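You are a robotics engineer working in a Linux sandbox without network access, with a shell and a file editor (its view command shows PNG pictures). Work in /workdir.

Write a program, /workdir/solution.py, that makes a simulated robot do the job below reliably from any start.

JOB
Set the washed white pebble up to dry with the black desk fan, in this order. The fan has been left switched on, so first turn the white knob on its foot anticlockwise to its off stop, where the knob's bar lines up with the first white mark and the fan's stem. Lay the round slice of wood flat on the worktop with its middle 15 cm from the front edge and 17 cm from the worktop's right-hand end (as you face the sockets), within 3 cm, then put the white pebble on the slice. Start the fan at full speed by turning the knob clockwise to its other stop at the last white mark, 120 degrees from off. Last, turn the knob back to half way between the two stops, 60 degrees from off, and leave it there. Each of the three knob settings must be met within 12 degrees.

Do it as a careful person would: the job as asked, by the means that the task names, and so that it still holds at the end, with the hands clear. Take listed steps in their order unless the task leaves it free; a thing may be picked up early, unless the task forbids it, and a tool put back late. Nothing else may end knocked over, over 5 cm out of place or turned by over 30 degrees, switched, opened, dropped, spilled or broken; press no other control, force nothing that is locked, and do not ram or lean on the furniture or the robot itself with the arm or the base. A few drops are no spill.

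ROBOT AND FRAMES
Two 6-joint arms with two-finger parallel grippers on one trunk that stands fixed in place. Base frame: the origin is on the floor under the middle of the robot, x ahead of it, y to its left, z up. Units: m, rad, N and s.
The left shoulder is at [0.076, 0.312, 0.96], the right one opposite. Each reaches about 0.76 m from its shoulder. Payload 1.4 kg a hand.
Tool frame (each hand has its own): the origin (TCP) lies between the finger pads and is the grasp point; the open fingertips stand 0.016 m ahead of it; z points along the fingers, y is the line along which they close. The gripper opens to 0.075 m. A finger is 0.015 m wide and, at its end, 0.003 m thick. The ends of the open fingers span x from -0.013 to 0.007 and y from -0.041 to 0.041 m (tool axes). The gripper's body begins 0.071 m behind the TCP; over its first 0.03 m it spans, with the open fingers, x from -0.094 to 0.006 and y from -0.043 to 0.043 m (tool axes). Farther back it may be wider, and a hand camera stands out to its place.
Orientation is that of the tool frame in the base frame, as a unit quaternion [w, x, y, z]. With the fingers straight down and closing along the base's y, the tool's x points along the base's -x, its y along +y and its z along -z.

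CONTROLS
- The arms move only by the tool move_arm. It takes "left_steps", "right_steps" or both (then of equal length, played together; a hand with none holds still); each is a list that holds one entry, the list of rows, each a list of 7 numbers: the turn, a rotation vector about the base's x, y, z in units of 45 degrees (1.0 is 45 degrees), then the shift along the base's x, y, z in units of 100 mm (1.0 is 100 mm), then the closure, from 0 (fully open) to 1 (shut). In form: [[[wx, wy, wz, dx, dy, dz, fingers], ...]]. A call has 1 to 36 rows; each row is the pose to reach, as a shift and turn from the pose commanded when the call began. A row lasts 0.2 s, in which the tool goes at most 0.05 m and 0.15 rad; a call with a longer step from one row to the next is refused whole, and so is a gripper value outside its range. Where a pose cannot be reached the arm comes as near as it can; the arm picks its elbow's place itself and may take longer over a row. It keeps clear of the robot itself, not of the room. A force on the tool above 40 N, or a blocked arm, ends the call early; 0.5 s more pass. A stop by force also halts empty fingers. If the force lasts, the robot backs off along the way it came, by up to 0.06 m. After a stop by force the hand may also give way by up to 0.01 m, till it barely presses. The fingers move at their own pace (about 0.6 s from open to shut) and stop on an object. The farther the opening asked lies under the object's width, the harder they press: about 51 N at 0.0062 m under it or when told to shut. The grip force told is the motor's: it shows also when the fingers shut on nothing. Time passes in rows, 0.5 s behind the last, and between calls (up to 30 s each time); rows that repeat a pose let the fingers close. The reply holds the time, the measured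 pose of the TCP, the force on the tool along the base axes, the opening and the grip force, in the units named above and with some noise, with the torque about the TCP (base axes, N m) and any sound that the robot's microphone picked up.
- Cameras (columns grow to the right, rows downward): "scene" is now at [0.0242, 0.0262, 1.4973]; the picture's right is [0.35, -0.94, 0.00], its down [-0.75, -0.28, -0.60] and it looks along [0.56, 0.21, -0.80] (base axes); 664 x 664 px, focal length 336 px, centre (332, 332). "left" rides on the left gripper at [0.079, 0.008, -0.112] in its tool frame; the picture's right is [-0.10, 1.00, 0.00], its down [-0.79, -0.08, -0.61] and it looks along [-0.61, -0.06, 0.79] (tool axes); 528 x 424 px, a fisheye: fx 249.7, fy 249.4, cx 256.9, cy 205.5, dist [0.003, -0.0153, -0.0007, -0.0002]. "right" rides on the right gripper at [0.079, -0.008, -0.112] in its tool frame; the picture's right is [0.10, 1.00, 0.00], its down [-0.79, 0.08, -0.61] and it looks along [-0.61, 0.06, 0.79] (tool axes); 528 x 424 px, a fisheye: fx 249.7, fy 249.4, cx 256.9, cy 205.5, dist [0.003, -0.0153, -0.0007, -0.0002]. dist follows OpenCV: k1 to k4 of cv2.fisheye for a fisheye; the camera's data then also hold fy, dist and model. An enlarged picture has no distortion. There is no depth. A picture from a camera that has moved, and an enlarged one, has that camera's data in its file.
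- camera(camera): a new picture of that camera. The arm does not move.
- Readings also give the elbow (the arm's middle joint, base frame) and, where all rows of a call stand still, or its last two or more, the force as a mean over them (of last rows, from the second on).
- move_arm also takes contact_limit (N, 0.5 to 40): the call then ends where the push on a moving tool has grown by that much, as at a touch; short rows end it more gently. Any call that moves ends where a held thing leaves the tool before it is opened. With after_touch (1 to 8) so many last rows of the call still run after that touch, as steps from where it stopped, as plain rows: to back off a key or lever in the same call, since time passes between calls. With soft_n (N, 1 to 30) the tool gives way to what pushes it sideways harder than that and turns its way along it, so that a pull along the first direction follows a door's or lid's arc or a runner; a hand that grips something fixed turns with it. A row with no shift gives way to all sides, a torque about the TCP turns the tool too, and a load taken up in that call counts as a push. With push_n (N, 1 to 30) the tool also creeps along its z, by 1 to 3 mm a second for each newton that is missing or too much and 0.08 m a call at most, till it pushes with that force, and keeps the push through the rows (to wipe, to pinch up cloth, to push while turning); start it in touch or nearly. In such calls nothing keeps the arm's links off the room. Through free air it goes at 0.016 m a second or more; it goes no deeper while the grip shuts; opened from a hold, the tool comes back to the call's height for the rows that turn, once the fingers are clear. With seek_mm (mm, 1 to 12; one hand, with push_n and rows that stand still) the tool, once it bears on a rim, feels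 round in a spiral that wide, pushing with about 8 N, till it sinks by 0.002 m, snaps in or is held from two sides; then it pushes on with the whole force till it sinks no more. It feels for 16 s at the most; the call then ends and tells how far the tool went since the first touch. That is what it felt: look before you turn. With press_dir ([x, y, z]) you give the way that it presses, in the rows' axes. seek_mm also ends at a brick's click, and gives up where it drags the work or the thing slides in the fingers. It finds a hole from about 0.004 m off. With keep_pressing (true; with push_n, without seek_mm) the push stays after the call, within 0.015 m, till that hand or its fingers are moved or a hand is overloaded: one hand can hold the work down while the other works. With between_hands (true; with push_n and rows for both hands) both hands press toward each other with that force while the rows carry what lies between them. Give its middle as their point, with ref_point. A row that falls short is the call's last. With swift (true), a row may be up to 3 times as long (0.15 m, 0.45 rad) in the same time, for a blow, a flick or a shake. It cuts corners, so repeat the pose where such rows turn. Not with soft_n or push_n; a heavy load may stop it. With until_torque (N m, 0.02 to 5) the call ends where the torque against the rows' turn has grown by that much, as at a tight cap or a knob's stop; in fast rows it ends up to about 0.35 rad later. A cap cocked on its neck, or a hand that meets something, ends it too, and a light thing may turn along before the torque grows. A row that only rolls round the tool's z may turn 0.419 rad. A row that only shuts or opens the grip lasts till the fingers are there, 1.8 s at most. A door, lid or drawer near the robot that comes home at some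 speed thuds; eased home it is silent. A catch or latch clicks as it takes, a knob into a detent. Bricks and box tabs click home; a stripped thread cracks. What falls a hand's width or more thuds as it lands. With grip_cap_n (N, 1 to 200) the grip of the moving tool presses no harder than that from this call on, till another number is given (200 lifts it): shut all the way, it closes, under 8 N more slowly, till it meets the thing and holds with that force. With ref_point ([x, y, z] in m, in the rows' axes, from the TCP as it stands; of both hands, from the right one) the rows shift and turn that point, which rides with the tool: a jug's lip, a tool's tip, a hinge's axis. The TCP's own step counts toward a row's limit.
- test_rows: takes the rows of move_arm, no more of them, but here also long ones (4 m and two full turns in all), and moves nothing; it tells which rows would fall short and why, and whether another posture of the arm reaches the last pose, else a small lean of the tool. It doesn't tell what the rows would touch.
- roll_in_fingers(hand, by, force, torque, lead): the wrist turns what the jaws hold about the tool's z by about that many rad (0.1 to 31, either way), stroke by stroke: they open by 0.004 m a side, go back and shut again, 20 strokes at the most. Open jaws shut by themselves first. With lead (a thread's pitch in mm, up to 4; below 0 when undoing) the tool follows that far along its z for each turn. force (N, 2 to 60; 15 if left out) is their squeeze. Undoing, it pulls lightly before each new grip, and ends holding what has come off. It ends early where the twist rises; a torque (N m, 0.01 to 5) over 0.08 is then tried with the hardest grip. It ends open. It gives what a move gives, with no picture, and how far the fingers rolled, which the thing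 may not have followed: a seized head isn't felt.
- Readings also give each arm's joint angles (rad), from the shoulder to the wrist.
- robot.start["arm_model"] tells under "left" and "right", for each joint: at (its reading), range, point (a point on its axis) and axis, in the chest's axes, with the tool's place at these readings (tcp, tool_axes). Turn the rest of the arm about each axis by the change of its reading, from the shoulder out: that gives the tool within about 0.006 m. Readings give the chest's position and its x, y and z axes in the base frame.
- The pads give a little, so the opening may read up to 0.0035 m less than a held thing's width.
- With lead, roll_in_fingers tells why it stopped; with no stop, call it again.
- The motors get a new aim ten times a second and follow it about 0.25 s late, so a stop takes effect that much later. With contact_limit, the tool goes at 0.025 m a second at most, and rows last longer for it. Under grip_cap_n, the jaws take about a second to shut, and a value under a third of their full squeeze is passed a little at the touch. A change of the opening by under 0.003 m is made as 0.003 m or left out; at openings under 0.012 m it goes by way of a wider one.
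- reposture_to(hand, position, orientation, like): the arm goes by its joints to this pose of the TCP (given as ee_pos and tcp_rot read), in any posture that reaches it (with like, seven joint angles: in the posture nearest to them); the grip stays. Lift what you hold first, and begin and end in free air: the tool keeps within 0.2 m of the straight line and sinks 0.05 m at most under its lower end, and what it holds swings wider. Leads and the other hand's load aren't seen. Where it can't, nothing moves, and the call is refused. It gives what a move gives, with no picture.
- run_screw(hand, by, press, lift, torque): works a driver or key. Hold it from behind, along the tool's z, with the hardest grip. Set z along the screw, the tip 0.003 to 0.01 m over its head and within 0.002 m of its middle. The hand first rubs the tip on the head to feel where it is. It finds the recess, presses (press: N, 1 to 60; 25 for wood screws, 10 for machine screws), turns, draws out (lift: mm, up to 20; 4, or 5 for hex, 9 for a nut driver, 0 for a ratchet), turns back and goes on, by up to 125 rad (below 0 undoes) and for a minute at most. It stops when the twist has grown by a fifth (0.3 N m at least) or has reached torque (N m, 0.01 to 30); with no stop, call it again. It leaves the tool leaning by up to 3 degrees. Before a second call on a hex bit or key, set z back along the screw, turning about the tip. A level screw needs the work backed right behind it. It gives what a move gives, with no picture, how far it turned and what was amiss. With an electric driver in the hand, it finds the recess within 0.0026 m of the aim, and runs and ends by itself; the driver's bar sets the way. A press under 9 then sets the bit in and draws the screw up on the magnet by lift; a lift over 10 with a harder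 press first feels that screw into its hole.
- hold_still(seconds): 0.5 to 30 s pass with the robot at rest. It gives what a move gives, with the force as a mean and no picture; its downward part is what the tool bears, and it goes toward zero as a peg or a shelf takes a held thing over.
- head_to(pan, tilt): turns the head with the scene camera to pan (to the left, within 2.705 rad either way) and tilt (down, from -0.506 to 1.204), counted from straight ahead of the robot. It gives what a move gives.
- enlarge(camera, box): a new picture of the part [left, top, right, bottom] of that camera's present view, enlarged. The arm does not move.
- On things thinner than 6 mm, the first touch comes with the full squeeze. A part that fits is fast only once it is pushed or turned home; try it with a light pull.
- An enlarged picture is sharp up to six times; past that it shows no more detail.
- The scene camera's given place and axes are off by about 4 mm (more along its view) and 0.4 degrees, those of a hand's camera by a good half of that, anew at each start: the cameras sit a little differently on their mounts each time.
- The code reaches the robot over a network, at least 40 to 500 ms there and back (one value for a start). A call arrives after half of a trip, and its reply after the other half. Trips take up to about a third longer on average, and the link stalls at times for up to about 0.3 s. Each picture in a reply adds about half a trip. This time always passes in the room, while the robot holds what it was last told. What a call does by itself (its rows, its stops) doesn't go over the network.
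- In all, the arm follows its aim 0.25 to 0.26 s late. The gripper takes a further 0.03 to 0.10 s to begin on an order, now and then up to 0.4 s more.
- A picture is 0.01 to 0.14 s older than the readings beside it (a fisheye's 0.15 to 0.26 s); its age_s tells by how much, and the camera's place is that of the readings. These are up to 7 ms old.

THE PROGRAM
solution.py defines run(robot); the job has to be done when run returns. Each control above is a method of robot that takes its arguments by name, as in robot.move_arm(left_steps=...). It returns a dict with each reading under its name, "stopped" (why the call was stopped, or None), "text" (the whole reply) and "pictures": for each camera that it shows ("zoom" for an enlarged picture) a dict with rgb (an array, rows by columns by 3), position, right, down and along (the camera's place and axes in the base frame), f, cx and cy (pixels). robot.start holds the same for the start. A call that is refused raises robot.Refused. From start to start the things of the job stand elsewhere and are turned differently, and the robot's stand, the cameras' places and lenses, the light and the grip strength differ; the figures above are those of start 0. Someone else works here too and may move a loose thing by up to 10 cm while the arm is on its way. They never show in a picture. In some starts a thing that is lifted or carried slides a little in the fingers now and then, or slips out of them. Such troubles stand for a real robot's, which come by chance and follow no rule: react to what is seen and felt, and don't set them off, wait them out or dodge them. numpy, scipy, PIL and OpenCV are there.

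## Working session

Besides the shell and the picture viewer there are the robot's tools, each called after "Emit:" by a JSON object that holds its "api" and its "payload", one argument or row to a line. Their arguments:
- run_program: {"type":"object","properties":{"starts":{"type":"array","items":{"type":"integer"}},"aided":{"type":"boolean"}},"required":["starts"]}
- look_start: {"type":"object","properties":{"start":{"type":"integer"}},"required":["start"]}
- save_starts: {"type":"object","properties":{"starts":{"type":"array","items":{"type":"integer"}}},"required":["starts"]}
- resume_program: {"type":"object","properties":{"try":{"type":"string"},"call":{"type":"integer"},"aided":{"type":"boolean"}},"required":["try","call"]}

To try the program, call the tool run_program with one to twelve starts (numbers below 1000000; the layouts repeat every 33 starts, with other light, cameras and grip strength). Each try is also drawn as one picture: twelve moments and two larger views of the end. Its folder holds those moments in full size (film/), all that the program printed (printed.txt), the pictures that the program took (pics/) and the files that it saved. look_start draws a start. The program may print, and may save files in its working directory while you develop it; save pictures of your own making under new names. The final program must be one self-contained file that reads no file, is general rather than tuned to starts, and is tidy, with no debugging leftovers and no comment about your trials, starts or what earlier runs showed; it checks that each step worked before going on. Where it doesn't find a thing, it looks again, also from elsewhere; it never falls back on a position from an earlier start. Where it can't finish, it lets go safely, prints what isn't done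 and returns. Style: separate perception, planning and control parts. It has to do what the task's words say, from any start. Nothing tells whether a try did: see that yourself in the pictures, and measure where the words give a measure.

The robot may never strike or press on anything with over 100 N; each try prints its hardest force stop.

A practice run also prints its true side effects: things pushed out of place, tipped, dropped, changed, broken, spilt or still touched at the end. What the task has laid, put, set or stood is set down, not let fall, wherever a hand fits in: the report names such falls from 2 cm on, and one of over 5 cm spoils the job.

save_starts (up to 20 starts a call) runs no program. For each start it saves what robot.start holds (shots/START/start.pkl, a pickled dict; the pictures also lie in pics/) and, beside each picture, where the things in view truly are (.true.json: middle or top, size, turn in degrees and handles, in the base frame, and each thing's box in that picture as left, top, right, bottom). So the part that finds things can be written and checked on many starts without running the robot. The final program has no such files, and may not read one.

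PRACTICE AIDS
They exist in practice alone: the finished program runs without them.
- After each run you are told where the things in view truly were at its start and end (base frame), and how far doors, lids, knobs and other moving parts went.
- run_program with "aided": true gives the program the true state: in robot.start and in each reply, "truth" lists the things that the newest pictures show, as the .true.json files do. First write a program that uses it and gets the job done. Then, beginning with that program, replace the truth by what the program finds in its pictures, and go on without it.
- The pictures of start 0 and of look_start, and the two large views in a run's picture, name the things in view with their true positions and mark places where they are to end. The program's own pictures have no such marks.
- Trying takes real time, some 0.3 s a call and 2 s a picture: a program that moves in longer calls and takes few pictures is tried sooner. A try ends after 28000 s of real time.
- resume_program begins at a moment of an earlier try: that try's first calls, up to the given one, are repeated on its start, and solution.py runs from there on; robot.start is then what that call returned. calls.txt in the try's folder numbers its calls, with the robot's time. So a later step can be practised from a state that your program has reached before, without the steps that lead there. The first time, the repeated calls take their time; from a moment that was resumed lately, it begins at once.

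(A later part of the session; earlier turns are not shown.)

```bash
cd /workdir && ls src dev runs && wc -l src/*.py dev/*.py && cat src/00_head.py src/10_map.py
```

```text
dev:
base.py
e1.py
e2.py
e3.py
e4.py
e5.py
e6.py
fitdim.py
kid.py
knob0.py
ks.sh
lib0.py
log.py
plotid.py
prof.py
reach.py
seg.py
sheet.py
show.py
summ.py
t1.py
t2.py
t3.py
t4.py
tknob.py

runs:
003_start0
004_start0
005_start0
006_start0
007_start0
008_start0
008_start33
008_start66
009_start0
009_start33
009_start66
010_start0
011_start0
012_start0
012_start1
012_start2
013_start1
013_start2
013_start3
013_start4
014_start1
014_start18
014_start3

src:
00_head.py
10_map.py
20_knobsee.py
40_chain.py
42_stroke.py
50_arm.py
60_knob.py
  139 src/00_head.py
  148 src/10_map.py
  141 src/20_knobsee.py
   67 src/40_chain.py
   39 src/42_stroke.py
  107 src/50_arm.py
  112 src/60_knob.py
   16 dev/base.py
   36 dev/e1.py
   27 dev/e2.py
  102 dev/e3.py
   31 dev/e4.py
   43 dev/e5.py
   23 dev/e6.py
   25 dev/fitdim.py
   21 dev/kid.py
   52 dev/knob0.py
   84 dev/lib0.py
   41 dev/log.py
   16 dev/plotid.py
   25 dev/prof.py
   13 dev/reach.py
    6 dev/seg.py
   16 dev/sheet.py
    6 dev/show.py
   16 dev/summ.py
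   11 dev/t1.py
   31 dev/t2.py
   11 dev/t3.py
   17 dev/t4.py
   20 dev/tknob.py
 1442 total
"""Set a washed pebble up to dry before a desk fan.

The knob sits too close under the fan's cage for a pinch, so a shut fingertip
walks its bar round, watched by the hand camera.  The slice is wider than the
jaws and is slid under a fingertip; the pebble is picked up and set down on it.

Parts: geometry, perception (pictures in, places out), planning (places in,
poses out), control (the only part that talks to the robot) and the job.
"""
from dataclasses import dataclass, replace
from itertools import permutations

import cv2
import numpy as np
from scipy import ndimage
from scipy.optimize import least_squares
from scipy.spatial.transform import Rotation

MM = 0.001
DEG = np.pi / 180
UP = np.array([0.0, 0.0, 1.0])

# What the job asks for.  Knob angles count clockwise from off.
KNOB_OFF, KNOB_HALF, KNOB_FULL = 0.0, 60 * DEG, 120 * DEG
FROM_FRONT_EDGE, FROM_RIGHT_END = 0.15, 0.17

# Sizes of the things.
WORKTOP_Z, WORKTOP_THICKNESS = 0.91, 30 * MM
KNOB_Z = WORKTOP_Z + 36 * MM
DRUM_HEIGHT = 14.8 * MM
DRUM_PROFILE = np.array([[15.9, 0], [15.15, 12.4], [14.45, 14.1], [12.8, 14.8]]) * MM
BAR_HALF_LENGTH, BAR_HALF_WIDTH, BAR_TOP = 14.95 * MM, 4.4 * MM, 26.0 * MM
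SLICE_RADIUS, SLICE_HEIGHT = 50 * MM, 12 * MM
PEBBLE_RADIUS, PEBBLE_HEIGHT = 26 * MM, 33 * MM

# The corners of a shut fingertip in the tool frame, the camera's side first.
TIP_CORNERS = np.array([[5.0, 0, 16], [-7.0, 0, 16]]) * MM
TIP_BULGE = 1.0 * MM
FINGER_OUTLINE = np.array([[9, -45, -70], [8, -22, -38], [6.5, -7, -4], [6, -3, 17],
                           [6, 3, 17], [6.5, 7, -4], [8, 22, -38], [9, 45, -70]]) * MM


class Failure(Exception):
    """A step of the job could not be done."""


# ------------------------------------------------------------------ geometry

def turn(vector):
    """Rotation matrix of a rotation vector."""
    return cv2.Rodrigues(np.asarray(vector, float))[0]


def turn_between(first, second):
    """Rotation vector, in the base frame, from one orientation to another."""
    return Rotation.from_matrix(second @ first.T).as_rotvec()


def level(heading):
    """Horizontal unit vector."""
    return np.array([np.cos(heading), np.sin(heading), 0.0])


def circle(count):
    """Horizontal unit vectors all the way round."""
    return np.array([level(a) for a in np.arange(count) * 2 * np.pi / count])


def heading_of(vector):
    return float(np.arctan2(vector[1], vector[0]))


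def angle_between(first, second):
    """Anticlockwise turn, seen from above, from one vector to another."""
    return (heading_of(second) - heading_of(first) + np.pi) % (2 * np.pi) - np.pi


def flat(vector):
    return np.asarray(vector) * [1, 1, 0]


def tool_axes(heading, pitch, roll=0.0):
    """Fingers raised by pitch from straight down towards heading, then rolled."""
    return turn(UP * heading) @ turn([0, -pitch, 0]) @ np.diag([-1.0, 1, -1]) @ turn(UP * roll)


class View:
    """A picture with its camera.  Pixel centres lie at halves."""

    def __init__(self, picture):
        self.rgb = picture["rgb"]
        self.position = np.array(picture["position"], float)
        self.axes = np.array([picture[k] for k in ("right", "down", "along")], float).T
        self.focal = np.array([picture["f"], picture.get("fy", picture["f"])])
        self.centre = np.array([picture["cx"], picture["cy"]])
        self.dist = picture["dist"] if picture.get("model") == "fisheye" else None
        self.size = np.array(self.rgb.shape[1::-1])

    def project(self, points):
        local = (np.asarray(points) - self.position) @ self.axes
        if self.dist is None:
            return self.centre + self.focal * local[..., :2] / np.maximum(local[..., 2:], 1e-6)
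        radius = np.linalg.norm(local[..., :2], axis=-1, keepdims=True) + 1e-12
        angle = np.arctan2(radius, local[..., 2:])
        bent = angle * np.polyval([*self.dist[::-1], 1.0], angle ** 2)
        return self.centre + self.focal * bent * local[..., :2] / radius

    def rays(self, pixels):
        """Unit rays through pixels of a picture without distortion."""
        local = (np.asarray(pixels, float) - self.centre) / self.focal
        rays = np.concatenate([local, np.ones_like(local[..., :1])], -1) @ self.axes.T
        return rays / np.linalg.norm(rays, axis=-1, keepdims=True)

    def on_level(self, pixels, z):
        rays = self.rays(pixels)
        return self.position + rays * (z - self.position[2]) / rays[..., 2:]

    def scale_at(self, point):
        """Pixels per metre at a point."""
        return self.focal[0] / ((point - self.position) @ self.axes[:, 2])


def sample(image, pixels):
    """Values of a one-channel image between its pixels."""
    where = [pixels[..., 1] - 0.5, pixels[..., 0] - 0.5]
    return ndimage.map_coordinates(image, where, order=1, mode="nearest")


def hull_of(points):
    return points[cv2.convexHull(points.astype(np.float32), returnPoints=False).ravel()]


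def outside_by(hull, points):
    """How far points lie outside a convex polygon; negative inside."""
    edges = np.roll(hull, -1, 0) - hull
    normals = edges[:, ::-1] * [1, -1] / (np.linalg.norm(edges, axis=1, keepdims=True) + 1e-12)
    return (points @ normals.T - (hull * normals).sum(1)).max(1)


# ---------------------------------------------------------------- perception

class TopView:
    """A picture laid flat on a level plane.  Rows go along x, columns along y."""

    def __init__(self, view, z, low, high, cell):
        self.cell = cell
        xs, ys = (np.arange(a, b, cell) for a, b in zip(low[:2], high[:2]))
        self.points = np.stack(np.meshgrid(xs, ys, [z], indexing="ij"), -1)[:, :, 0]
        pixels = view.project(self.points).astype(np.float32)
        self.inside = np.all((pixels > 1) & (pixels < view.size - 1), -1)
        blur = max(0.4 * cell * view.scale_at(self.points.mean((0, 1))), 0.3)
        smooth = cv2.GaussianBlur(view.rgb.astype(np.float32), (0, 0), blur)
        self.colour = np.log(cv2.remap(smooth, pixels - 0.5, None, cv2.INTER_LINEAR, None, cv2.BORDER_REPLICATE) + 8)
        self.light = self.colour.mean(2)

    def mean_over(self, image, inner, outer):
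        """The mean of an image over a ring round each cell."""
        steps = np.arange(-round(outer / self.cell), round(outer / self.cell) + 1) * self.cell
        radius = np.hypot(*np.meshgrid(steps, steps))
        ring = ((radius >= inner) & (radius <= outer)).astype(np.float32)
        return cv2.filter2D(image.astype(np.float32), -1, ring / ring.sum(), borderType=cv2.BORDER_REPLICATE)

    def peaks(self, score, count):
        """The places of the highest peaks of a score, with their heights."""
        score = np.where(self.inside, score, -np.inf)
        top = (score == ndimage.maximum_filter(score, round(0.04 / self.cell))) & self.inside
        order = np.argsort(-score[top])[:count]
        return list(zip(self.points[top][order], score[top][order]))


def knob_spots(view):
    """Places of small white things on black, the likeliest first."""
    top = TopView(view, KNOB_Z + 12 * MM, (0.3, -0.6), (1.0, 0.6), 3 * MM)
    white = top.colour.min(2)
    around = ndimage.maximum_filter(white, 3)
    score = top.mean_over(white, 0, 11 * MM) - top.mean_over(around, 32 * MM, 50 * MM)
    return [point - UP * 12 * MM for point, height in top.peaks(score, 3) if height > 0.4]


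def off_heading(view, knob):
    """Where the bar points when off, from the half and full marks beside it; or None."""
    top = TopView(view, knob.foot[2], knob.foot - 32 * MM, knob.foot + 32 * MM, 0.3 * MM)
    offsets = top.points - knob.foot
    dark, white = np.percentile(top.light, [30, 90])
    labels, count = ndimage.label(top.light > (dark + white) / 2)
    marks = []
    for label in range(1, count + 1):
        blob = offsets[labels == label]
        if 25 < len(blob) < 400 and 20 * MM < np.linalg.norm(blob.mean(0)) < 30 * MM:
            marks.append(blob.mean(0))
    for half, full in permutations(marks, 2):
        if abs(angle_between(full, half) - (KNOB_FULL - KNOB_HALF)) < 8 * DEG:
            return heading_of(turn(UP * KNOB_FULL) @ full + turn(UP * KNOB_HALF) @ half)
    return None


def wood_edge(view, z, knob, outward, along, reach):
    """The straight edge where the worktop's wood ends: a point on it and its outward heading.

    It is looked for over a range of distances (reach) outward of the knob, and
    over a stretch (along) to the left of that direction.
    """
    top = TopView(view, z, knob - (0.6, 0.5, 0), knob + (0.1, 0.4, 0), 2 * MM)
    before_fan = np.linalg.norm(flat(top.points - knob) + (0.15, 0, 0), axis=-1) < 0.09
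    change = top.colour - np.median(top.colour[before_fan], 0)
    unlike = (change.mean(2) / 0.6) ** 2 + (np.diff(change) ** 2 / (0.12 ** 2, 0.16 ** 2)).sum(2)
    wood = np.exp(-unlike) * top.inside
    steps, stretch = np.arange(*reach, top.cell), np.arange(*along, 4 * MM)
    best = (0.3, None)
    for heading in outward + np.arange(-15, 15.1, 0.5) * DEG:
        points = knob + steps[:, None, None] * level(heading) + stretch[:, None] * level(heading + 90 * DEG)
        cells = (points - top.points[0, 0])[..., 1::-1] / top.cell + 0.5
        seen = sample(top.inside.astype(np.float32), cells) > 0.99
        fall = -ndimage.gaussian_filter1d(sample(wood, cells), 1.5, axis=0, order=1) * 3.76
        score = (fall * ndimage.minimum_filter1d(seen, 11, axis=0)).mean(1)
        if score.max() > best[0]:
            best = (score.max(), (knob + steps[score.argmax()] * level(heading), heading))
    return best[1]


@dataclass
class Worktop:
    """The front right corner of the top, and the heading from its front edge to the wall."""
    corner: np.ndarray
    heading: float

    def point(self, from_front, from_right):
        return self.corner + level(self.heading) * from_front + level(self.heading + 90 * DEG) * from_right


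def find_worktop(view, knob):
    """The front is seen by the lower edge of the board, the end by its upper one."""
    front = wood_edge(view, WORKTOP_Z - WORKTOP_THICKNESS, knob, 180 * DEG, (-0.25, 0.08), (0.15, 0.55))
    end = wood_edge(view, WORKTOP_Z, knob, -90 * DEG, (-0.3, 0.0), (0.08, 0.4))
    if front is None or end is None or abs(front[1] - end[1] - 270 * DEG) > 5 * DEG:
        return None
    normals = np.array([level(front[1]), level(end[1]), UP])
    corner = np.linalg.solve(normals, [normals[0] @ front[0], normals[1] @ end[0], WORKTOP_Z])
    return Worktop(corner, (front[1] + end[1] - 90 * DEG) / 2)


def find_slice(view, low, high):
    """The middle of the slice's top: a yellow disc in a dark rim of bark; or None."""
    top = TopView(view, WORKTOP_Z + SLICE_HEIGHT, low, high, 1.5 * MM)
    yellow = top.colour[..., 1] - top.colour[..., 2]
    bark = ndimage.grey_closing(top.light, 13) - top.light
    tinted = top.mean_over(yellow, 20 * MM, 40 * MM) - np.median(yellow[top.inside])
    ringed = top.mean_over(ndimage.maximum_filter(np.clip(bark, 0, 0.5), 5), 45 * MM, 53 * MM)
    radii, spokes = np.arange(32, 64, 0.5) * MM, circle(60)
    for centre, _ in top.peaks(np.clip(tinted, -0.1, 0.15) + ringed, 3):
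        for _ in range(3):
            cells = (centre + radii[:, None, None] * spokes - top.points[0, 0])[..., 1::-1] / top.cell + 0.5
            dark = sample(bark, cells)
            onset = (dark > 0.6 * dark.max(0)).argmax(0)
            rim = (dark.max(0) > 0.2) & (onset > 0)
            if rim.sum() < 36:
                break
            radius = radii[onset[rim]]
            fit = least_squares(lambda x: x[2] + spokes[rim, :2] @ x[:2] - radius, [0, 0, SLICE_RADIUS],
                                loss="soft_l1", f_scale=3 * MM)
            centre = centre + [*fit.x[:2], 0]
        else:
            inside = np.linalg.norm(top.points - centre, axis=-1) < 40 * MM
            is_round = np.median(np.abs(fit.fun)) < 4 * MM and abs(fit.x[2] - SLICE_RADIUS) < 8 * MM
            if is_round and np.percentile(yellow[inside], 75) > np.median(yellow[top.inside]) + 0.06:
                return centre
    return None


def find_pebble(view, low, high, knob):
    """The ray to the middle of the pebble: a white blob of its size, not the knob; or None."""
    top = TopView(view, WORKTOP_Z + PEBBLE_HEIGHT / 2, low, high, 1.5 * MM)
    blue = np.maximum(top.colour[..., 2], np.median(top.colour[top.inside][:, 2]))
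    disc = cv2.getStructuringElement(cv2.MORPH_ELLIPSE, (55, 55))
    white = cv2.morphologyEx(blue, cv2.MORPH_TOPHAT, disc)
    score = top.mean_over(white, 0, 20 * MM) - top.mean_over(white, 38 * MM, 46 * MM)
    for centre, height in top.peaks(score, 4):
        labels, _ = ndimage.label(ndimage.binary_opening(white > 0.5 * height, iterations=3))
        label = labels.flat[np.linalg.norm(top.points - centre, axis=-1).argmin()]
        blob = top.points[labels == label]
        radius = np.sqrt(len(blob) / np.pi) * top.cell
        is_knob = np.linalg.norm(view.project(centre) - view.project(knob + UP * 12 * MM)) < 0.04 * view.scale_at(knob)
        if height > 0.18 and label and not is_knob and 0.7 < radius / PEBBLE_RADIUS < 1.4:
            return view.rays(view.project(blob.mean(0)))
    return None
```

```bash
cd /workdir && cat src/20_knobsee.py src/40_chain.py src/42_stroke.py
```

```text
@dataclass
class Knob:
    """The knob's foot, its bar's clockwise turn from the base's x, and its lean."""
    foot: np.ndarray
    angle: float
    lean: np.ndarray
    support: float = 0.0

    def vector(self):
        return np.r_[self.foot, self.angle, self.lean]


def rounded_box(x_range, half_width, z_range, radius):
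    points = []
    for x, inward in zip(x_range, (1, -1)):
        for side in (1, -1):
            for dx, dy, dz in ((0, 1, 1), (0.3, 0.3, 1), (1, 0, 1), (1, 1, 0)):
                corner = [x + inward * dx * radius, side * (half_width - dy * radius)]
                points += [corner + [z_range[0]], corner + [z_range[1] - dz * radius]]
    return np.array(points)


class KnobFinder:
    """Fits the outline of drum, bar and pointer to an enlarged picture."""

    DRUM = np.vstack([circle(40) * radius + UP * height for radius, height in DRUM_PROFILE])
    BAR = rounded_box((-BAR_HALF_LENGTH, BAR_HALF_LENGTH), BAR_HALF_WIDTH, (DRUM_HEIGHT, BAR_TOP), 1.7 * MM)
    POINTER = rounded_box((7.5 * MM, 14.4 * MM), 1.0 * MM, (BAR_TOP, 26.9 * MM), 0.1 * MM)

    def __init__(self, view, hidden=None):
        """hidden: a polygon of pixels that the fingers cover."""
        self.view = view
        self.grey = cv2.GaussianBlur(view.rgb.min(2).astype(np.float32), (0, 0), 1.2) ** 0.7
        self.free = np.zeros(self.grey.shape, np.float32)
        self.free[4:-4, 4:-4] = 1
        if hidden is not None:
            cv2.fillPoly(self.free, [np.round(hidden).astype(np.int32)], 0)

    def hulls(self, state):
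        lean = turn([state[4], state[5], 0])
        spin = lean @ turn(-UP * state[3])
        parts = (self.DRUM @ lean.T, self.BAR @ spin.T, self.POINTER @ spin.T)
        return [hull_of(self.view.project(part + state[:3])) for part in parts]

    def outline(self, state):
        """Points along the model's outline, with their outward normals."""
        hulls, points, normals = self.hulls(state), [], []
        for hull in hulls:
            loop = np.vstack([hull, hull[:1]])
            length = np.r_[0, np.cumsum(np.linalg.norm(np.diff(loop, axis=0), axis=1))]
            steps = np.arange(0, length[-1], 3.0)
            along = np.column_stack([np.interp(steps, length, loop[:, k]) for k in (0, 1)])
            tangent = np.roll(along, -1, 0) - np.roll(along, 1, 0)
            bare = np.all([outside_by(h, along) > 0.5 for h in hulls if h is not hull], 0)
            points.append(along[bare])
            normals.append((tangent[:, ::-1] * [1, -1] / np.hypot(*tangent.T)[:, None])[bare])
        return np.vstack(points), np.vstack(normals)

    def edges(self, state, reach):
        """The light-to-dark edges near the outline, and how many were looked for."""
        points, normals = self.outline(state)
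        seen = sample(self.free, points) > 0.99
        points, normals = points[seen], normals[seen]
        if len(points) < 30:
            return points[:0], len(points)
        steps = np.arange(-reach, reach + 0.1, 0.5)
        fall = -np.gradient(sample(self.grey, points[:, None] + normals[:, None] * steps[:, None]), axis=1)
        peak = np.clip(fall.argmax(1), 1, len(steps) - 2)
        before, top, after = (fall[np.arange(len(points)), peak + k] for k in (-1, 0, 1))
        offset = steps[peak] + 0.25 * (before - after) / np.minimum(before - 2 * top + after, -1e-6)
        clear = (top > 0.15 * np.percentile(top, 75)) & (top >= before) & (top >= after)
        return (points + normals * offset[:, None])[clear], len(points)

    def candidates(self, guess, reach, angles, depths):
        """States near the guess whose outlines lie best on light-to-dark edges."""
        scale = self.view.scale_at(guess[:3])
        soft = cv2.GaussianBlur(self.grey, (0, 0), 0.4 * MM * scale)
        slope_y, slope_x = np.gradient(soft)
        strong = 0.4 * np.percentile(np.hypot(slope_x, slope_y), 99)
        span = np.arange(-reach, reach + 1e-6, 0.6 * MM) * scale
        shifts = np.stack(np.meshgrid(span, span), -1).reshape(-1, 2)
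        sight = guess[:3] - self.view.position
        found = []
        for angle in angles:
            for depth in depths:
                state = np.r_[self.view.position + sight * depth, angle, guess[4:]]
                points, normals = (a[::2] for a in self.outline(state))
                cols, rows = np.clip(points + shifts[:, None], 0, self.view.size - 1).astype(int).T
                fall = -(slope_x[rows, cols] * normals[:, :1] + slope_y[rows, cols] * normals[:, 1:])
                free = self.free[rows, cols]
                score = (np.clip(fall / strong, 0, 1) * free).sum(0) / (free.sum(0) + 10)
                state[:3] += self.view.axes[:, :2] @ shifts[score.argmax()] * depth / scale
                found.append((score.max(), state))
        return [state for _, state in sorted(found, key=lambda entry: -entry[0])[:3]]

    def refine(self, state, prior, spread):
        """Least squares on the edges, held to the prior; gives a state and its support."""
        tolerance = max(0.15 * MM * self.view.scale_at(state[:3]), 0.5)

        def misfit(state, points):
            return np.min([outside_by(hull, points) for hull in self.hulls(state)], 0) / tolerance

        def residuals(state, points):
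            errors = misfit(state, points)
            return np.r_[0.35 * np.sign(errors) * np.sqrt(np.log1p(errors ** 2)), (state - prior) / spread]

        for reach in (6, 4, 3):
            points, sought = self.edges(state, reach)
            if len(points) < 25:
                return state, 0.0
            state = least_squares(residuals, state, args=(points,), max_nfev=12,
                                  x_scale=[MM] * 3 + [3 * DEG] * 3).x
        return state, float(np.sum(np.abs(misfit(state, points)) < 2) / (sought + 5))

    def find(self, guess, reach, place_spread, lean_spread, angles=None, depths=(1.0,)):
        """The knob within reach of the guess, as seen across the line of sight."""
        prior = guess.vector()
        spread = np.r_[place_spread, 10.0, lean_spread, lean_spread]
        angles = np.arange(-10, 135, 7) * DEG if angles is None else angles
        fits = [self.refine(state, prior, spread) for state in self.candidates(prior, reach, angles, depths)]
        state, support = max(fits, key=lambda fit: fit[1])
        return Knob(state[:3], float(state[3]), state[4:], support)


def find_fingertip(view, expected):
    """The ray to the apex of a dark finger before a light ground, or None."""
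    grey = cv2.GaussianBlur(view.rgb.max(2).astype(np.float32), (0, 0), 1.0)
    scale = view.scale_at(expected)
    rows, cols = np.indices(grey.shape) + 0.5
    u, v = view.project(expected)
    near = np.hypot(cols - u, rows - v) < 14 * MM * scale
    dark, light = np.percentile(grey[near], [2, 70])
    finger = near & (grey < (dark + light) / 2)
    if light < 1.25 * dark or not 0.02 < finger.sum() / near.sum() < 0.35:
        return None
    labels, _ = ndimage.label(finger)
    finger = labels == np.bincount(labels[finger]).argmax()
    top = rows[finger].min()
    return view.rays([cols[finger & (rows < top + 0.7 * MM * scale)].mean(), top - 0.5])


# ------------------------------------------------------------------ planning

class Chain:
    """An arm's joints, from the robot's own model."""

    def __init__(self, start, side):
        model = start["arm_model"][side]
        chest = np.array(start["chest position"])
        self.used = np.linalg.norm(model["axis"], axis=1) > 0.5
        self.at, self.limits, points, axes = (np.array(model[k])[self.used] for k in ("at", "range", "point", "axis"))
        self.points = points + chest
        self.axes = axes / np.linalg.norm(axes, axis=1, keepdims=True)
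        self.tcp = model["tcp"] + chest
        self.tool = Rotation.from_matrix(np.transpose(model["tool_axes"])).as_matrix()
        self.limits[2, 0] = 0.25

    def forward(self, joints):
        """The tool's position and axes, and the Jacobian."""
        rotation, shift, points, axes = np.eye(3), np.zeros(3), [], []
        for point, axis, angle in zip(self.points, self.axes, joints - self.at):
            points.append(rotation @ point + shift)
            axes.append(rotation @ axis)
            step = turn(axis * angle)
            rotation, shift = rotation @ step, shift + rotation @ (point - step @ point)
        position = rotation @ self.tcp + shift
        return position, rotation @ self.tool, np.vstack([np.cross(axes, position - points).T, np.transpose(axes)])

    def solve(self, position, axes, joints, margin=0.0):
        """Joint angles for a pose, near the given ones, or None."""
        low, high = self.limits[:, 0] + margin, self.limits[:, 1] - margin
        weights = np.array([1, 1, 1, 0.2, 0.2, 0.2])
        for _ in range(60):
            at, tool, jacobian = self.forward(joints)
            error = weights * np.r_[position - at, cv2.Rodrigues(axes @ tool.T)[0].ravel()]
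            if np.linalg.norm(error) < 2e-5:
                return joints
            jacobian = weights[:, None] * jacobian
            step = jacobian.T @ np.linalg.solve(jacobian @ jacobian.T + 1e-5 * np.eye(6), error)
            joints = np.clip(joints + step * min(1, 0.3 / np.abs(step).max()), low, high)
        return None

    def heading_to(self, point):
        """The heading of the plane in which the arm reaches for a point."""
        return heading_of(point - self.points[0])

    def leaning(self, position, axes, direction, distance, force):
        """The aim that takes the tool a distance on against a force.

        The arm is stiff along its reach and soft across it.  What is asked
        across it is left to the first joint, and where the push goes mainly
        that way the reach is hardly changed, lest the tool skid.
        """
        reach = position - self.points[0]
        along = level(heading_of(reach))
        sideways = (direction @ np.cross(UP, along)) * (distance + 7 * MM * force)
        swing = turn(UP * sideways / (reach @ along))
        reach = reach + along * (direction @ along) ** 3 * (distance + 1.2 * MM * force)
        return self.points[0] + swing @ reach, swing @ axes


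def between(start, end, step, swing=0.12):
    """Poses at even steps along the straight way from one pose to another."""
    shift, spin = end[0] - start[0], turn_between(start[1], end[1])
    count = int(np.ceil(max(np.linalg.norm(shift) / step, np.linalg.norm(spin) / swing, 1)))
    return [(start[0] + shift * k / count, turn(spin * k / count) @ start[1]) for k in range(1, count + 1)]


class Stroke:
    """One push on a half of the knob's bar, with the fingertip on the drum's shoulder.

    The tip is a narrow blade, one corner of which (the anchor) is kept at a
    lever along the bar.  While the blade's outer corner leads, that is the
    anchor, and the stroke ends before the blade lies flat across the axis.
    """

    def __init__(self, angle, sense, heading, corners):
        """sense: 1 is clockwise.  corners: the blade's left and right, from the TCP."""
        self.sense, self.corners = sense, corners
        outer, inner = corners if sense > 0 else corners[::-1]
        skew = sense * (90 * DEG - heading - angle)
        self.anchor, self.room = (outer, skew - 8 * DEG) if skew > 22 * DEG else (inner, np.inf)
        self.lever = np.interp(skew / DEG, [45, 75], [8.5, 11]) * MM

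    def directions(self, knob):
        """Out along the pushed half of the bar, and square to it."""
        return -self.sense * level(-knob.angle), level(90 * DEG - knob.angle)

    def behind_bar(self, knob, gap, height):
        """The TCP for a tip that is a gap short of the bar, at a height over the knob's foot."""
        along, push = self.directions(knob)
        out = along * (self.lever + 7 * MM) / 2
        blade = flat(np.linspace(*self.corners, 25) - self.anchor) + out
        lead = (blade[blade @ along <= BAR_HALF_LENGTH] @ push).max()
        back = BAR_HALF_WIDTH + TIP_BULGE + gap + 0.6 * lead
        return knob.foot + out - push * back + UP * height - self.anchor

    def offset(self, knob, tcp):
        """The anchor as seen from the knob's foot."""
        return tcp + self.anchor - knob.foot

    def off_lever(self, knob, tcp):
        """The shift along the bar that brings the anchor to its lever."""
        along = self.directions(knob)[0]
        return along * (self.lever - self.offset(knob, tcp) @ along)
```

```bash
cd /workdir && cat src/50_arm.py src/60_knob.py dev/e6.py dev/log.py
```

```text
# ------------------------------------------------------------------- control

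def enlarge(robot, camera, view, point, half_width):
    """An enlarged picture round a point; view is the camera's whole picture."""
    half = np.round(half_width * view.size / view.size[0])
    centre = np.round(np.clip(view.project(point), half, view.size - half))
    box = [int(v) for v in np.r_[centre - half, centre + half]]
    return View(robot.enlarge(camera=camera, box=box)["pictures"]["zoom"])


class Arm:
    """One arm.  Its soft joints trail the aim, so both poses are kept."""

    WIGGLE = np.array([4, 18, -12, 13, 8, 8]) * 0.001
    FADING = (1, 1, -0.85, -0.85, 0.7, 0.7, -0.55, -0.55, 0.4, 0.4, 0)

    def __init__(self, robot, side):
        self.robot, self.side = robot, side
        self.chain = Chain(robot.start, side)
        self.read(robot.start)
        self.aim = (self.position, self.axes)
        self.closure = 0.0
        self.sag = 3 * MM * UP
        self.tip_error = np.zeros(3)
        self.camera = View(robot.start["pictures"][side])
        self.mount = (self.axes.T @ (self.camera.position - self.position), self.axes.T @ self.camera.axes)

    def read(self, reply):
        w, x, y, z = reply[f"{self.side}_tcp_rot"]
        self.position = np.array(reply[f"{self.side}_ee_pos"])
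        self.axes = Rotation.from_quat([x, y, z, w]).as_matrix()
        self.joints = np.array(reply[f"{self.side}_joint angles"])[self.chain.used]
        self.force = np.array(reply[f"{self.side}_contact_force"])
        self.gap = reply[f"{self.side}_finger_gap"]
        self.clicked = "click" in reply["text"]

    def play(self, poses, closure=None, **options):
        """Runs through poses; tells whether it got to the last."""
        self.closure = self.closure if closure is None else closure
        for first in range(0, len(poses), 36):
            part = poses[first:first + 36]
            rows = [[*turn_between(self.aim[1], axes) / (45 * DEG), *(position - self.aim[0]) * 10, self.closure]
                    for position, axes in part]
            reply = self.robot.move_arm(**{f"{self.side}_steps": [np.array(rows).tolist()]}, **options)
            self.read(reply)
            if reply["stopped"] or "out of reach" in reply["text"]:
                self.aim = (self.position, self.axes)
                return False
            self.aim = part[-1]
        return True

    def move(self, position, axes=None, closure=None, step=0.03, **options):
        end = (np.asarray(position, float), self.aim[1] if axes is None else axes)
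        return self.play(between(self.aim, end, step) + [end], closure, **options)

    def shift(self, by, **options):
        return self.move(self.aim[0] + by, **options)

    def grip(self, closure, **options):
        self.play([self.aim] * 5, closure, **options)

    def settle(self, position, axes, step=0.02):
        """Goes to a pose and shakes the friction out of the joints."""
        for _ in range(3):
            target = position + self.sag
            joints = self.chain.solve(target, axes, self.joints)
            if joints is None:
                raise Failure("a place is out of the arm's reach")
            wiggle = [self.chain.forward(joints + self.WIGGLE * size)[:2] for size in self.FADING]
            self.play(between(self.aim, (target, axes), step) + wiggle)
            error = position - self.position
            self.sag = np.clip(self.sag + 0.5 * error, -12 * MM, 12 * MM)
            if np.hypot(*error[:2]) < 2 * MM and abs(error[2]) < 5 * MM:
                break

    def on_hand(self, points):
        """Where the hand camera sees points of the fingers."""
        return self.position + (points + self.tip_error) @ self.axes.T

    def peek(self, point, half_width):
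        self.camera.position = self.position + self.axes @ self.mount[0]
        self.camera.axes = self.axes @ self.mount[1]
        return enlarge(self.robot, self.side, self.camera, point, half_width)

    def sight_fingertips(self):
        """Measures how the hand camera sits on its mount, from the open and the shut fingers."""
        half_span = np.array([0, 39 * MM, 0])
        self.grip(0.0)
        rays = [self.ray_to_tip(TIP_CORNERS[0] + side * half_span) for side in (-1, 1)]
        self.grip(1.0)
        rays.append(self.ray_to_tip(TIP_CORNERS[0]))
        if any(ray is None for ray in rays):
            return False
        lengths = np.linalg.lstsq(np.column_stack([-rays[0], rays[1]]), 2 * half_span, rcond=None)[0]
        middle = (lengths[0] * rays[0] + lengths[1] * rays[1]) / 2
        error = self.mount[0] + rays[2] * (middle @ rays[2]) - TIP_CORNERS[0]
        if np.linalg.norm(error) > 10 * MM:
            return False
        self.tip_error = error
        return True

    def ray_to_tip(self, tip):
        expected = self.position + self.axes @ tip
        ray = find_fingertip(self.peek(expected, 44), expected)
        return None if ray is None else self.axes.T @ ray


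class KnobTurner:
    """Walks the knob round with the shut fingertip of an arm, in strokes."""

    HOVER, PRESSED, LIFTED = 38 * MM, 3 * MM, 52 * MM
    STEP, CLOSE_ENOUGH = 15 * DEG, 5 * DEG
    LEAST_FORCE, MORE_FORCE, MOST_FORCE = 0.5, 0.9, 6.0

    def __init__(self, arm, head):
        self.arm, self.head = arm, head
        self.heading = head.ahead + 11 * DEG
        self.axes = tool_axes(self.heading, 60 * DEG, 90 * DEG)
        self.knob = head.knob
        self.gap = 3.7 * MM

    def set_to(self, *settings):
        """Turns the knob to each setting in turn, and checks each with the head's camera."""
        self.approach()
        for setting in settings:
            goal = setting - self.head.ahead
            for strokes_left in range(10, -1, -1):
                angle = self.head.see_knob().angle
                if abs(goal - angle) < self.CLOSE_ENOUGH:
                    break
                if not strokes_left:
                    raise Failure(f"the knob stays at {(angle + self.head.ahead) / DEG:.0f} degrees")
                past_stop = {KNOB_OFF: -4 * DEG, KNOB_FULL: 4 * DEG}.get(setting, 0.0)
                self.stroke(angle, goal + past_stop - angle)
                self.arm.move(self.stand_off(), self.axes)
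        self.arm.move(self.outside())

    def outside(self):
        return self.knob.foot - level(self.heading + 8 * DEG) * 0.17 + UP * 0.11

    def stand_off(self):
        """Where the hand is near the knob and out of the head's line of sight."""
        tip = self.knob.foot - level(self.heading + 35 * DEG) * 50 * MM + UP * self.HOVER
        return tip - self.axes @ TIP_CORNERS.mean(0)

    def approach(self):
        """Brings the fingertip up to the knob and finds the knob from there."""
        self.knob = self.head.knob
        self.arm.move(self.outside(), self.axes, closure=1.0)
        self.arm.move(self.stand_off())
        seen = self.finder().find(self.knob, 20 * MM, [10 * MM] * 3, 4 * DEG,
                                  angles=self.knob.angle + np.arange(-12, 13, 6) * DEG,
                                  depths=(0.9, 0.95, 1, 1.05, 1.1))
        if seen.support < 0.5:
            raise Failure("the hand camera does not find the knob")
        self.knob = seen

    def finder(self):
        view = self.arm.peek(self.knob.foot + UP * 12 * MM, 50)
        return KnobFinder(view, view.project(self.arm.on_hand(FINGER_OUTLINE)))

    def look(self, first, last):
        """Follows the knob with the hand camera; its angle lies between two bounds."""
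        low, high = sorted((first, last))
        seen = self.finder().find(self.knob, 5 * MM, np.array([1, 2, 1.5]) * MM, 0.5 * DEG,
                                  angles=np.arange(low, high + DEG, 6 * DEG))
        if seen.support > 0.5:
            self.knob = replace(seen, angle=float(np.clip(seen.angle, low, high)))

    def stroke(self, angle, by):
        """Sets the tip down behind the bar, turns it by up to so much and lifts the tip again."""
        arm = self.arm
        self.knob = replace(self.knob, angle=angle)
        plan = Stroke(angle, np.sign(by), self.heading, (TIP_CORNERS + arm.tip_error) @ self.axes.T)
        for _ in range(4):
            arm.settle(plan.behind_bar(self.knob, self.gap, self.HOVER), self.axes)
            self.look(angle - 8 * DEG, angle + 8 * DEG)
            if np.linalg.norm(flat(plan.behind_bar(self.knob, self.gap, 0) - arm.position)) < 2 * MM:
                break
        slack = flat(arm.aim[0] - arm.position)
        arm.move(plan.behind_bar(self.knob, self.gap, self.PRESSED) + slack, step=6 * MM)
        if self.on_shoulder(plan):
            self.push(plan, min(abs(by), plan.room), slack)
        else:
            on_bar = plan.offset(self.knob, arm.position)[2] > DRUM_HEIGHT
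            self.gap = np.clip(self.gap + (1 if on_bar else -1) * MM, 2 * MM, 7 * MM)
        arm.move(*arm.chain.leaning(self.pressed(plan) + slack, self.axes, -plan.directions(self.knob)[1], 1.5 * MM, 0.3), step=6 * MM)
        arm.shift(UP * (self.LIFTED - self.PRESSED), step=12 * MM)

    def pressed(self, plan):
        """The aim that keeps the tip where it is and bears it down on the shoulder."""
        return self.arm.position + UP * (self.PRESSED - plan.offset(self.knob, self.arm.position)[2])

    def on_shoulder(self, plan):
        offset = plan.offset(self.knob, self.arm.position)
        return np.hypot(*offset[:2]) < 18 * MM and DRUM_HEIGHT - 3 * MM < offset[2] < BAR_TOP - 4 * MM

    def push(self, plan, amount, slack):
        """Leads the tip round in steps, with more force where it does not follow."""
        arm, force, start, travel = self.arm, self.LEAST_FORCE, self.knob.angle, 0.0
        trim = np.zeros(3)
        for _ in range(24):
            left = amount - max(plan.sense * (self.knob.angle - start), travel - 30 * DEG)
            if left < 3 * DEG or force > self.MOST_FORCE or not self.on_shoulder(plan):
                return
            step, direction = min(self.STEP, left), plan.directions(self.knob)[1]
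            position, before = arm.position, plan.offset(self.knob, arm.position)
            drift = plan.off_lever(self.knob, position)
            trim = np.clip(0.8 * trim + 0.7 * drift, -6 * MM, 6 * MM)
            hold = self.pressed(plan) + slack + drift + trim
            if not arm.move(*arm.chain.leaning(hold, self.axes, direction, step * plan.lever, force), step=4 * MM):
                return
            if np.linalg.norm(arm.position - position) > 0.7 * MM or arm.clicked:
                self.look(self.knob.angle - plan.sense * 6 * DEG, self.knob.angle + plan.sense * 54 * DEG)
            gone = (plan.offset(self.knob, arm.position) - before) @ direction / plan.lever
            travel += gone
            force = force + self.MORE_FORCE if gone < step / 3 else max(force - self.MORE_FORCE * gone / step, self.LEAST_FORCE)


class Head:
    def __init__(s,robot):
        s.robot=robot; s.ahead=0.
        robot.head_to(pan=0,tilt=0.8)
        r=robot.camera(camera='scene'); s.view=View(r['pictures']['scene'])
        K=np.array({t['name']:t for t in r['truth']}['desk fan speed dial']['pivot'])
        s.knob=Knob(K,0.,np.zeros(2))
    def see_knob(s):
        v=enlarge(s.robot,'scene',s.view,s.knob.foot,30)
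        s.knob.foot[2]=KNOB_Z; s.knob.lean[:]=0
        s.knob=KnobFinder(v).find(s.knob,15*MM,[10*MM,10*MM,0.5*MM],0.5*DEG)
        return s.knob
def run(robot):
    A=Arm(robot,'right'); H=Head(robot)
    A.shift([0,0,0.09])
    A.move(A.aim[0]+[0.03,0,0.10],tool_axes(0,30*DEG))
    A.move([0.45,-0.36,1.12],tool_axes(-25*DEG,65*DEG))
    A.sight_fingertips()
    robot.camera(camera='scene')
    enlarge(robot,'scene',H.view,H.knob.foot+[-0.17,0.06,-0.036],150)
    H.see_knob()
    try: KnobTurner(A,H).set_to(KNOB_OFF,KNOB_FULL,KNOB_HALF)
    except Failure as f: print(f)


# ---- practice-only logging
import pickle as _pk
np.set_printoptions(precision=1, suppress=True, linewidth=200)
_SH = []; _TR = {}; _LOG = open('log.txt', 'w', buffering=1)
def _log(*a): print(*a, file=_LOG)
class _Spy:
    def __init__(s, r): s._r = r; s.start = r.start; s.Refused = r.Refused; s._note(r.start)
    def _note(s, r):
        for t in r.get('truth', []): _TR[t['name']] = t
    def __getattr__(s, n):
        def f(**k):
            r = getattr(s._r, n)(**k); s._note(r)
            for c, p in r['pictures'].items():
                _SH.append(dict(p, cam=k.get('camera'), truth=r.get('truth'))); _log(f'  pic {len(_SH)-1} {n} {k.get("camera")}')
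            ex = [l for l in r['text'].split('\n') if l.startswith(('heard', 'stopped')) or 'out of reach' in l or 'slip' in l or 'left the' in l]
            if ex: _log('  !!', ex)
            return r
        return f
def _wrap(cls, name, after):
    old = getattr(cls, name)
    def new(s, *a, **k):
        r = old(s, *a, **k); after(s, r, *a, **k); return r
    setattr(cls, name, new)
def _dq(s):
    a, b = s.chain.solve(*s.aim, s.joints), s.chain.solve(s.position, s.axes, s.joints)
    return None if a is None or b is None else np.round((a - b) * 1000).astype(int)
def _dial(): return _TR.get('desk fan speed dial', {}).get('now')
_wrap(Arm, 'play', lambda s, r, *a, **k: _log('  mv', s.side[0], s.position / MM, 'lag', (s.aim[0] - s.position) / MM, 'dq', _dq(s), 'F', s.force, 'gap', s.gap, 'dial', _dial()))
_wrap(Arm, 'sight_fingertips', lambda s, r: _log('TIP', r, s.tip_error / MM))
def _kl(s, r, *a):
    t = s.arm.on_hand(TIP_CORNERS) - s.knob.foot; e, n = level(-s.knob.angle), level(90*DEG-s.knob.angle)
    _log('KNOB seen %.0f %.2f true' % (s.knob.angle / DEG, s.knob.support), _dial(), 'foot', s.knob.foot / MM, 'a', t @ e / MM, 'b', t @ n / MM, 'h %.1f' % (t[:, 2].mean() / MM))
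_wrap(KnobTurner, 'look', _kl); _wrap(KnobTurner, 'approach', _kl)
_wrap(KnobTurner, 'stroke', lambda s, r, a, b: _log('STROKE from %.0f by %.0f -> true' % (a / DEG, b / DEG), _dial()))
_wrap(Head, 'see_knob', lambda s, r: _log('HEAD %.1f %.2f true' % (r.angle / DEG, r.support), _dial(), r.foot / MM))
_run = run
def run(robot):
    try: _run(_Spy(robot))
    finally: _pk.dump(_SH, open('shots.pkl', 'wb'))
```

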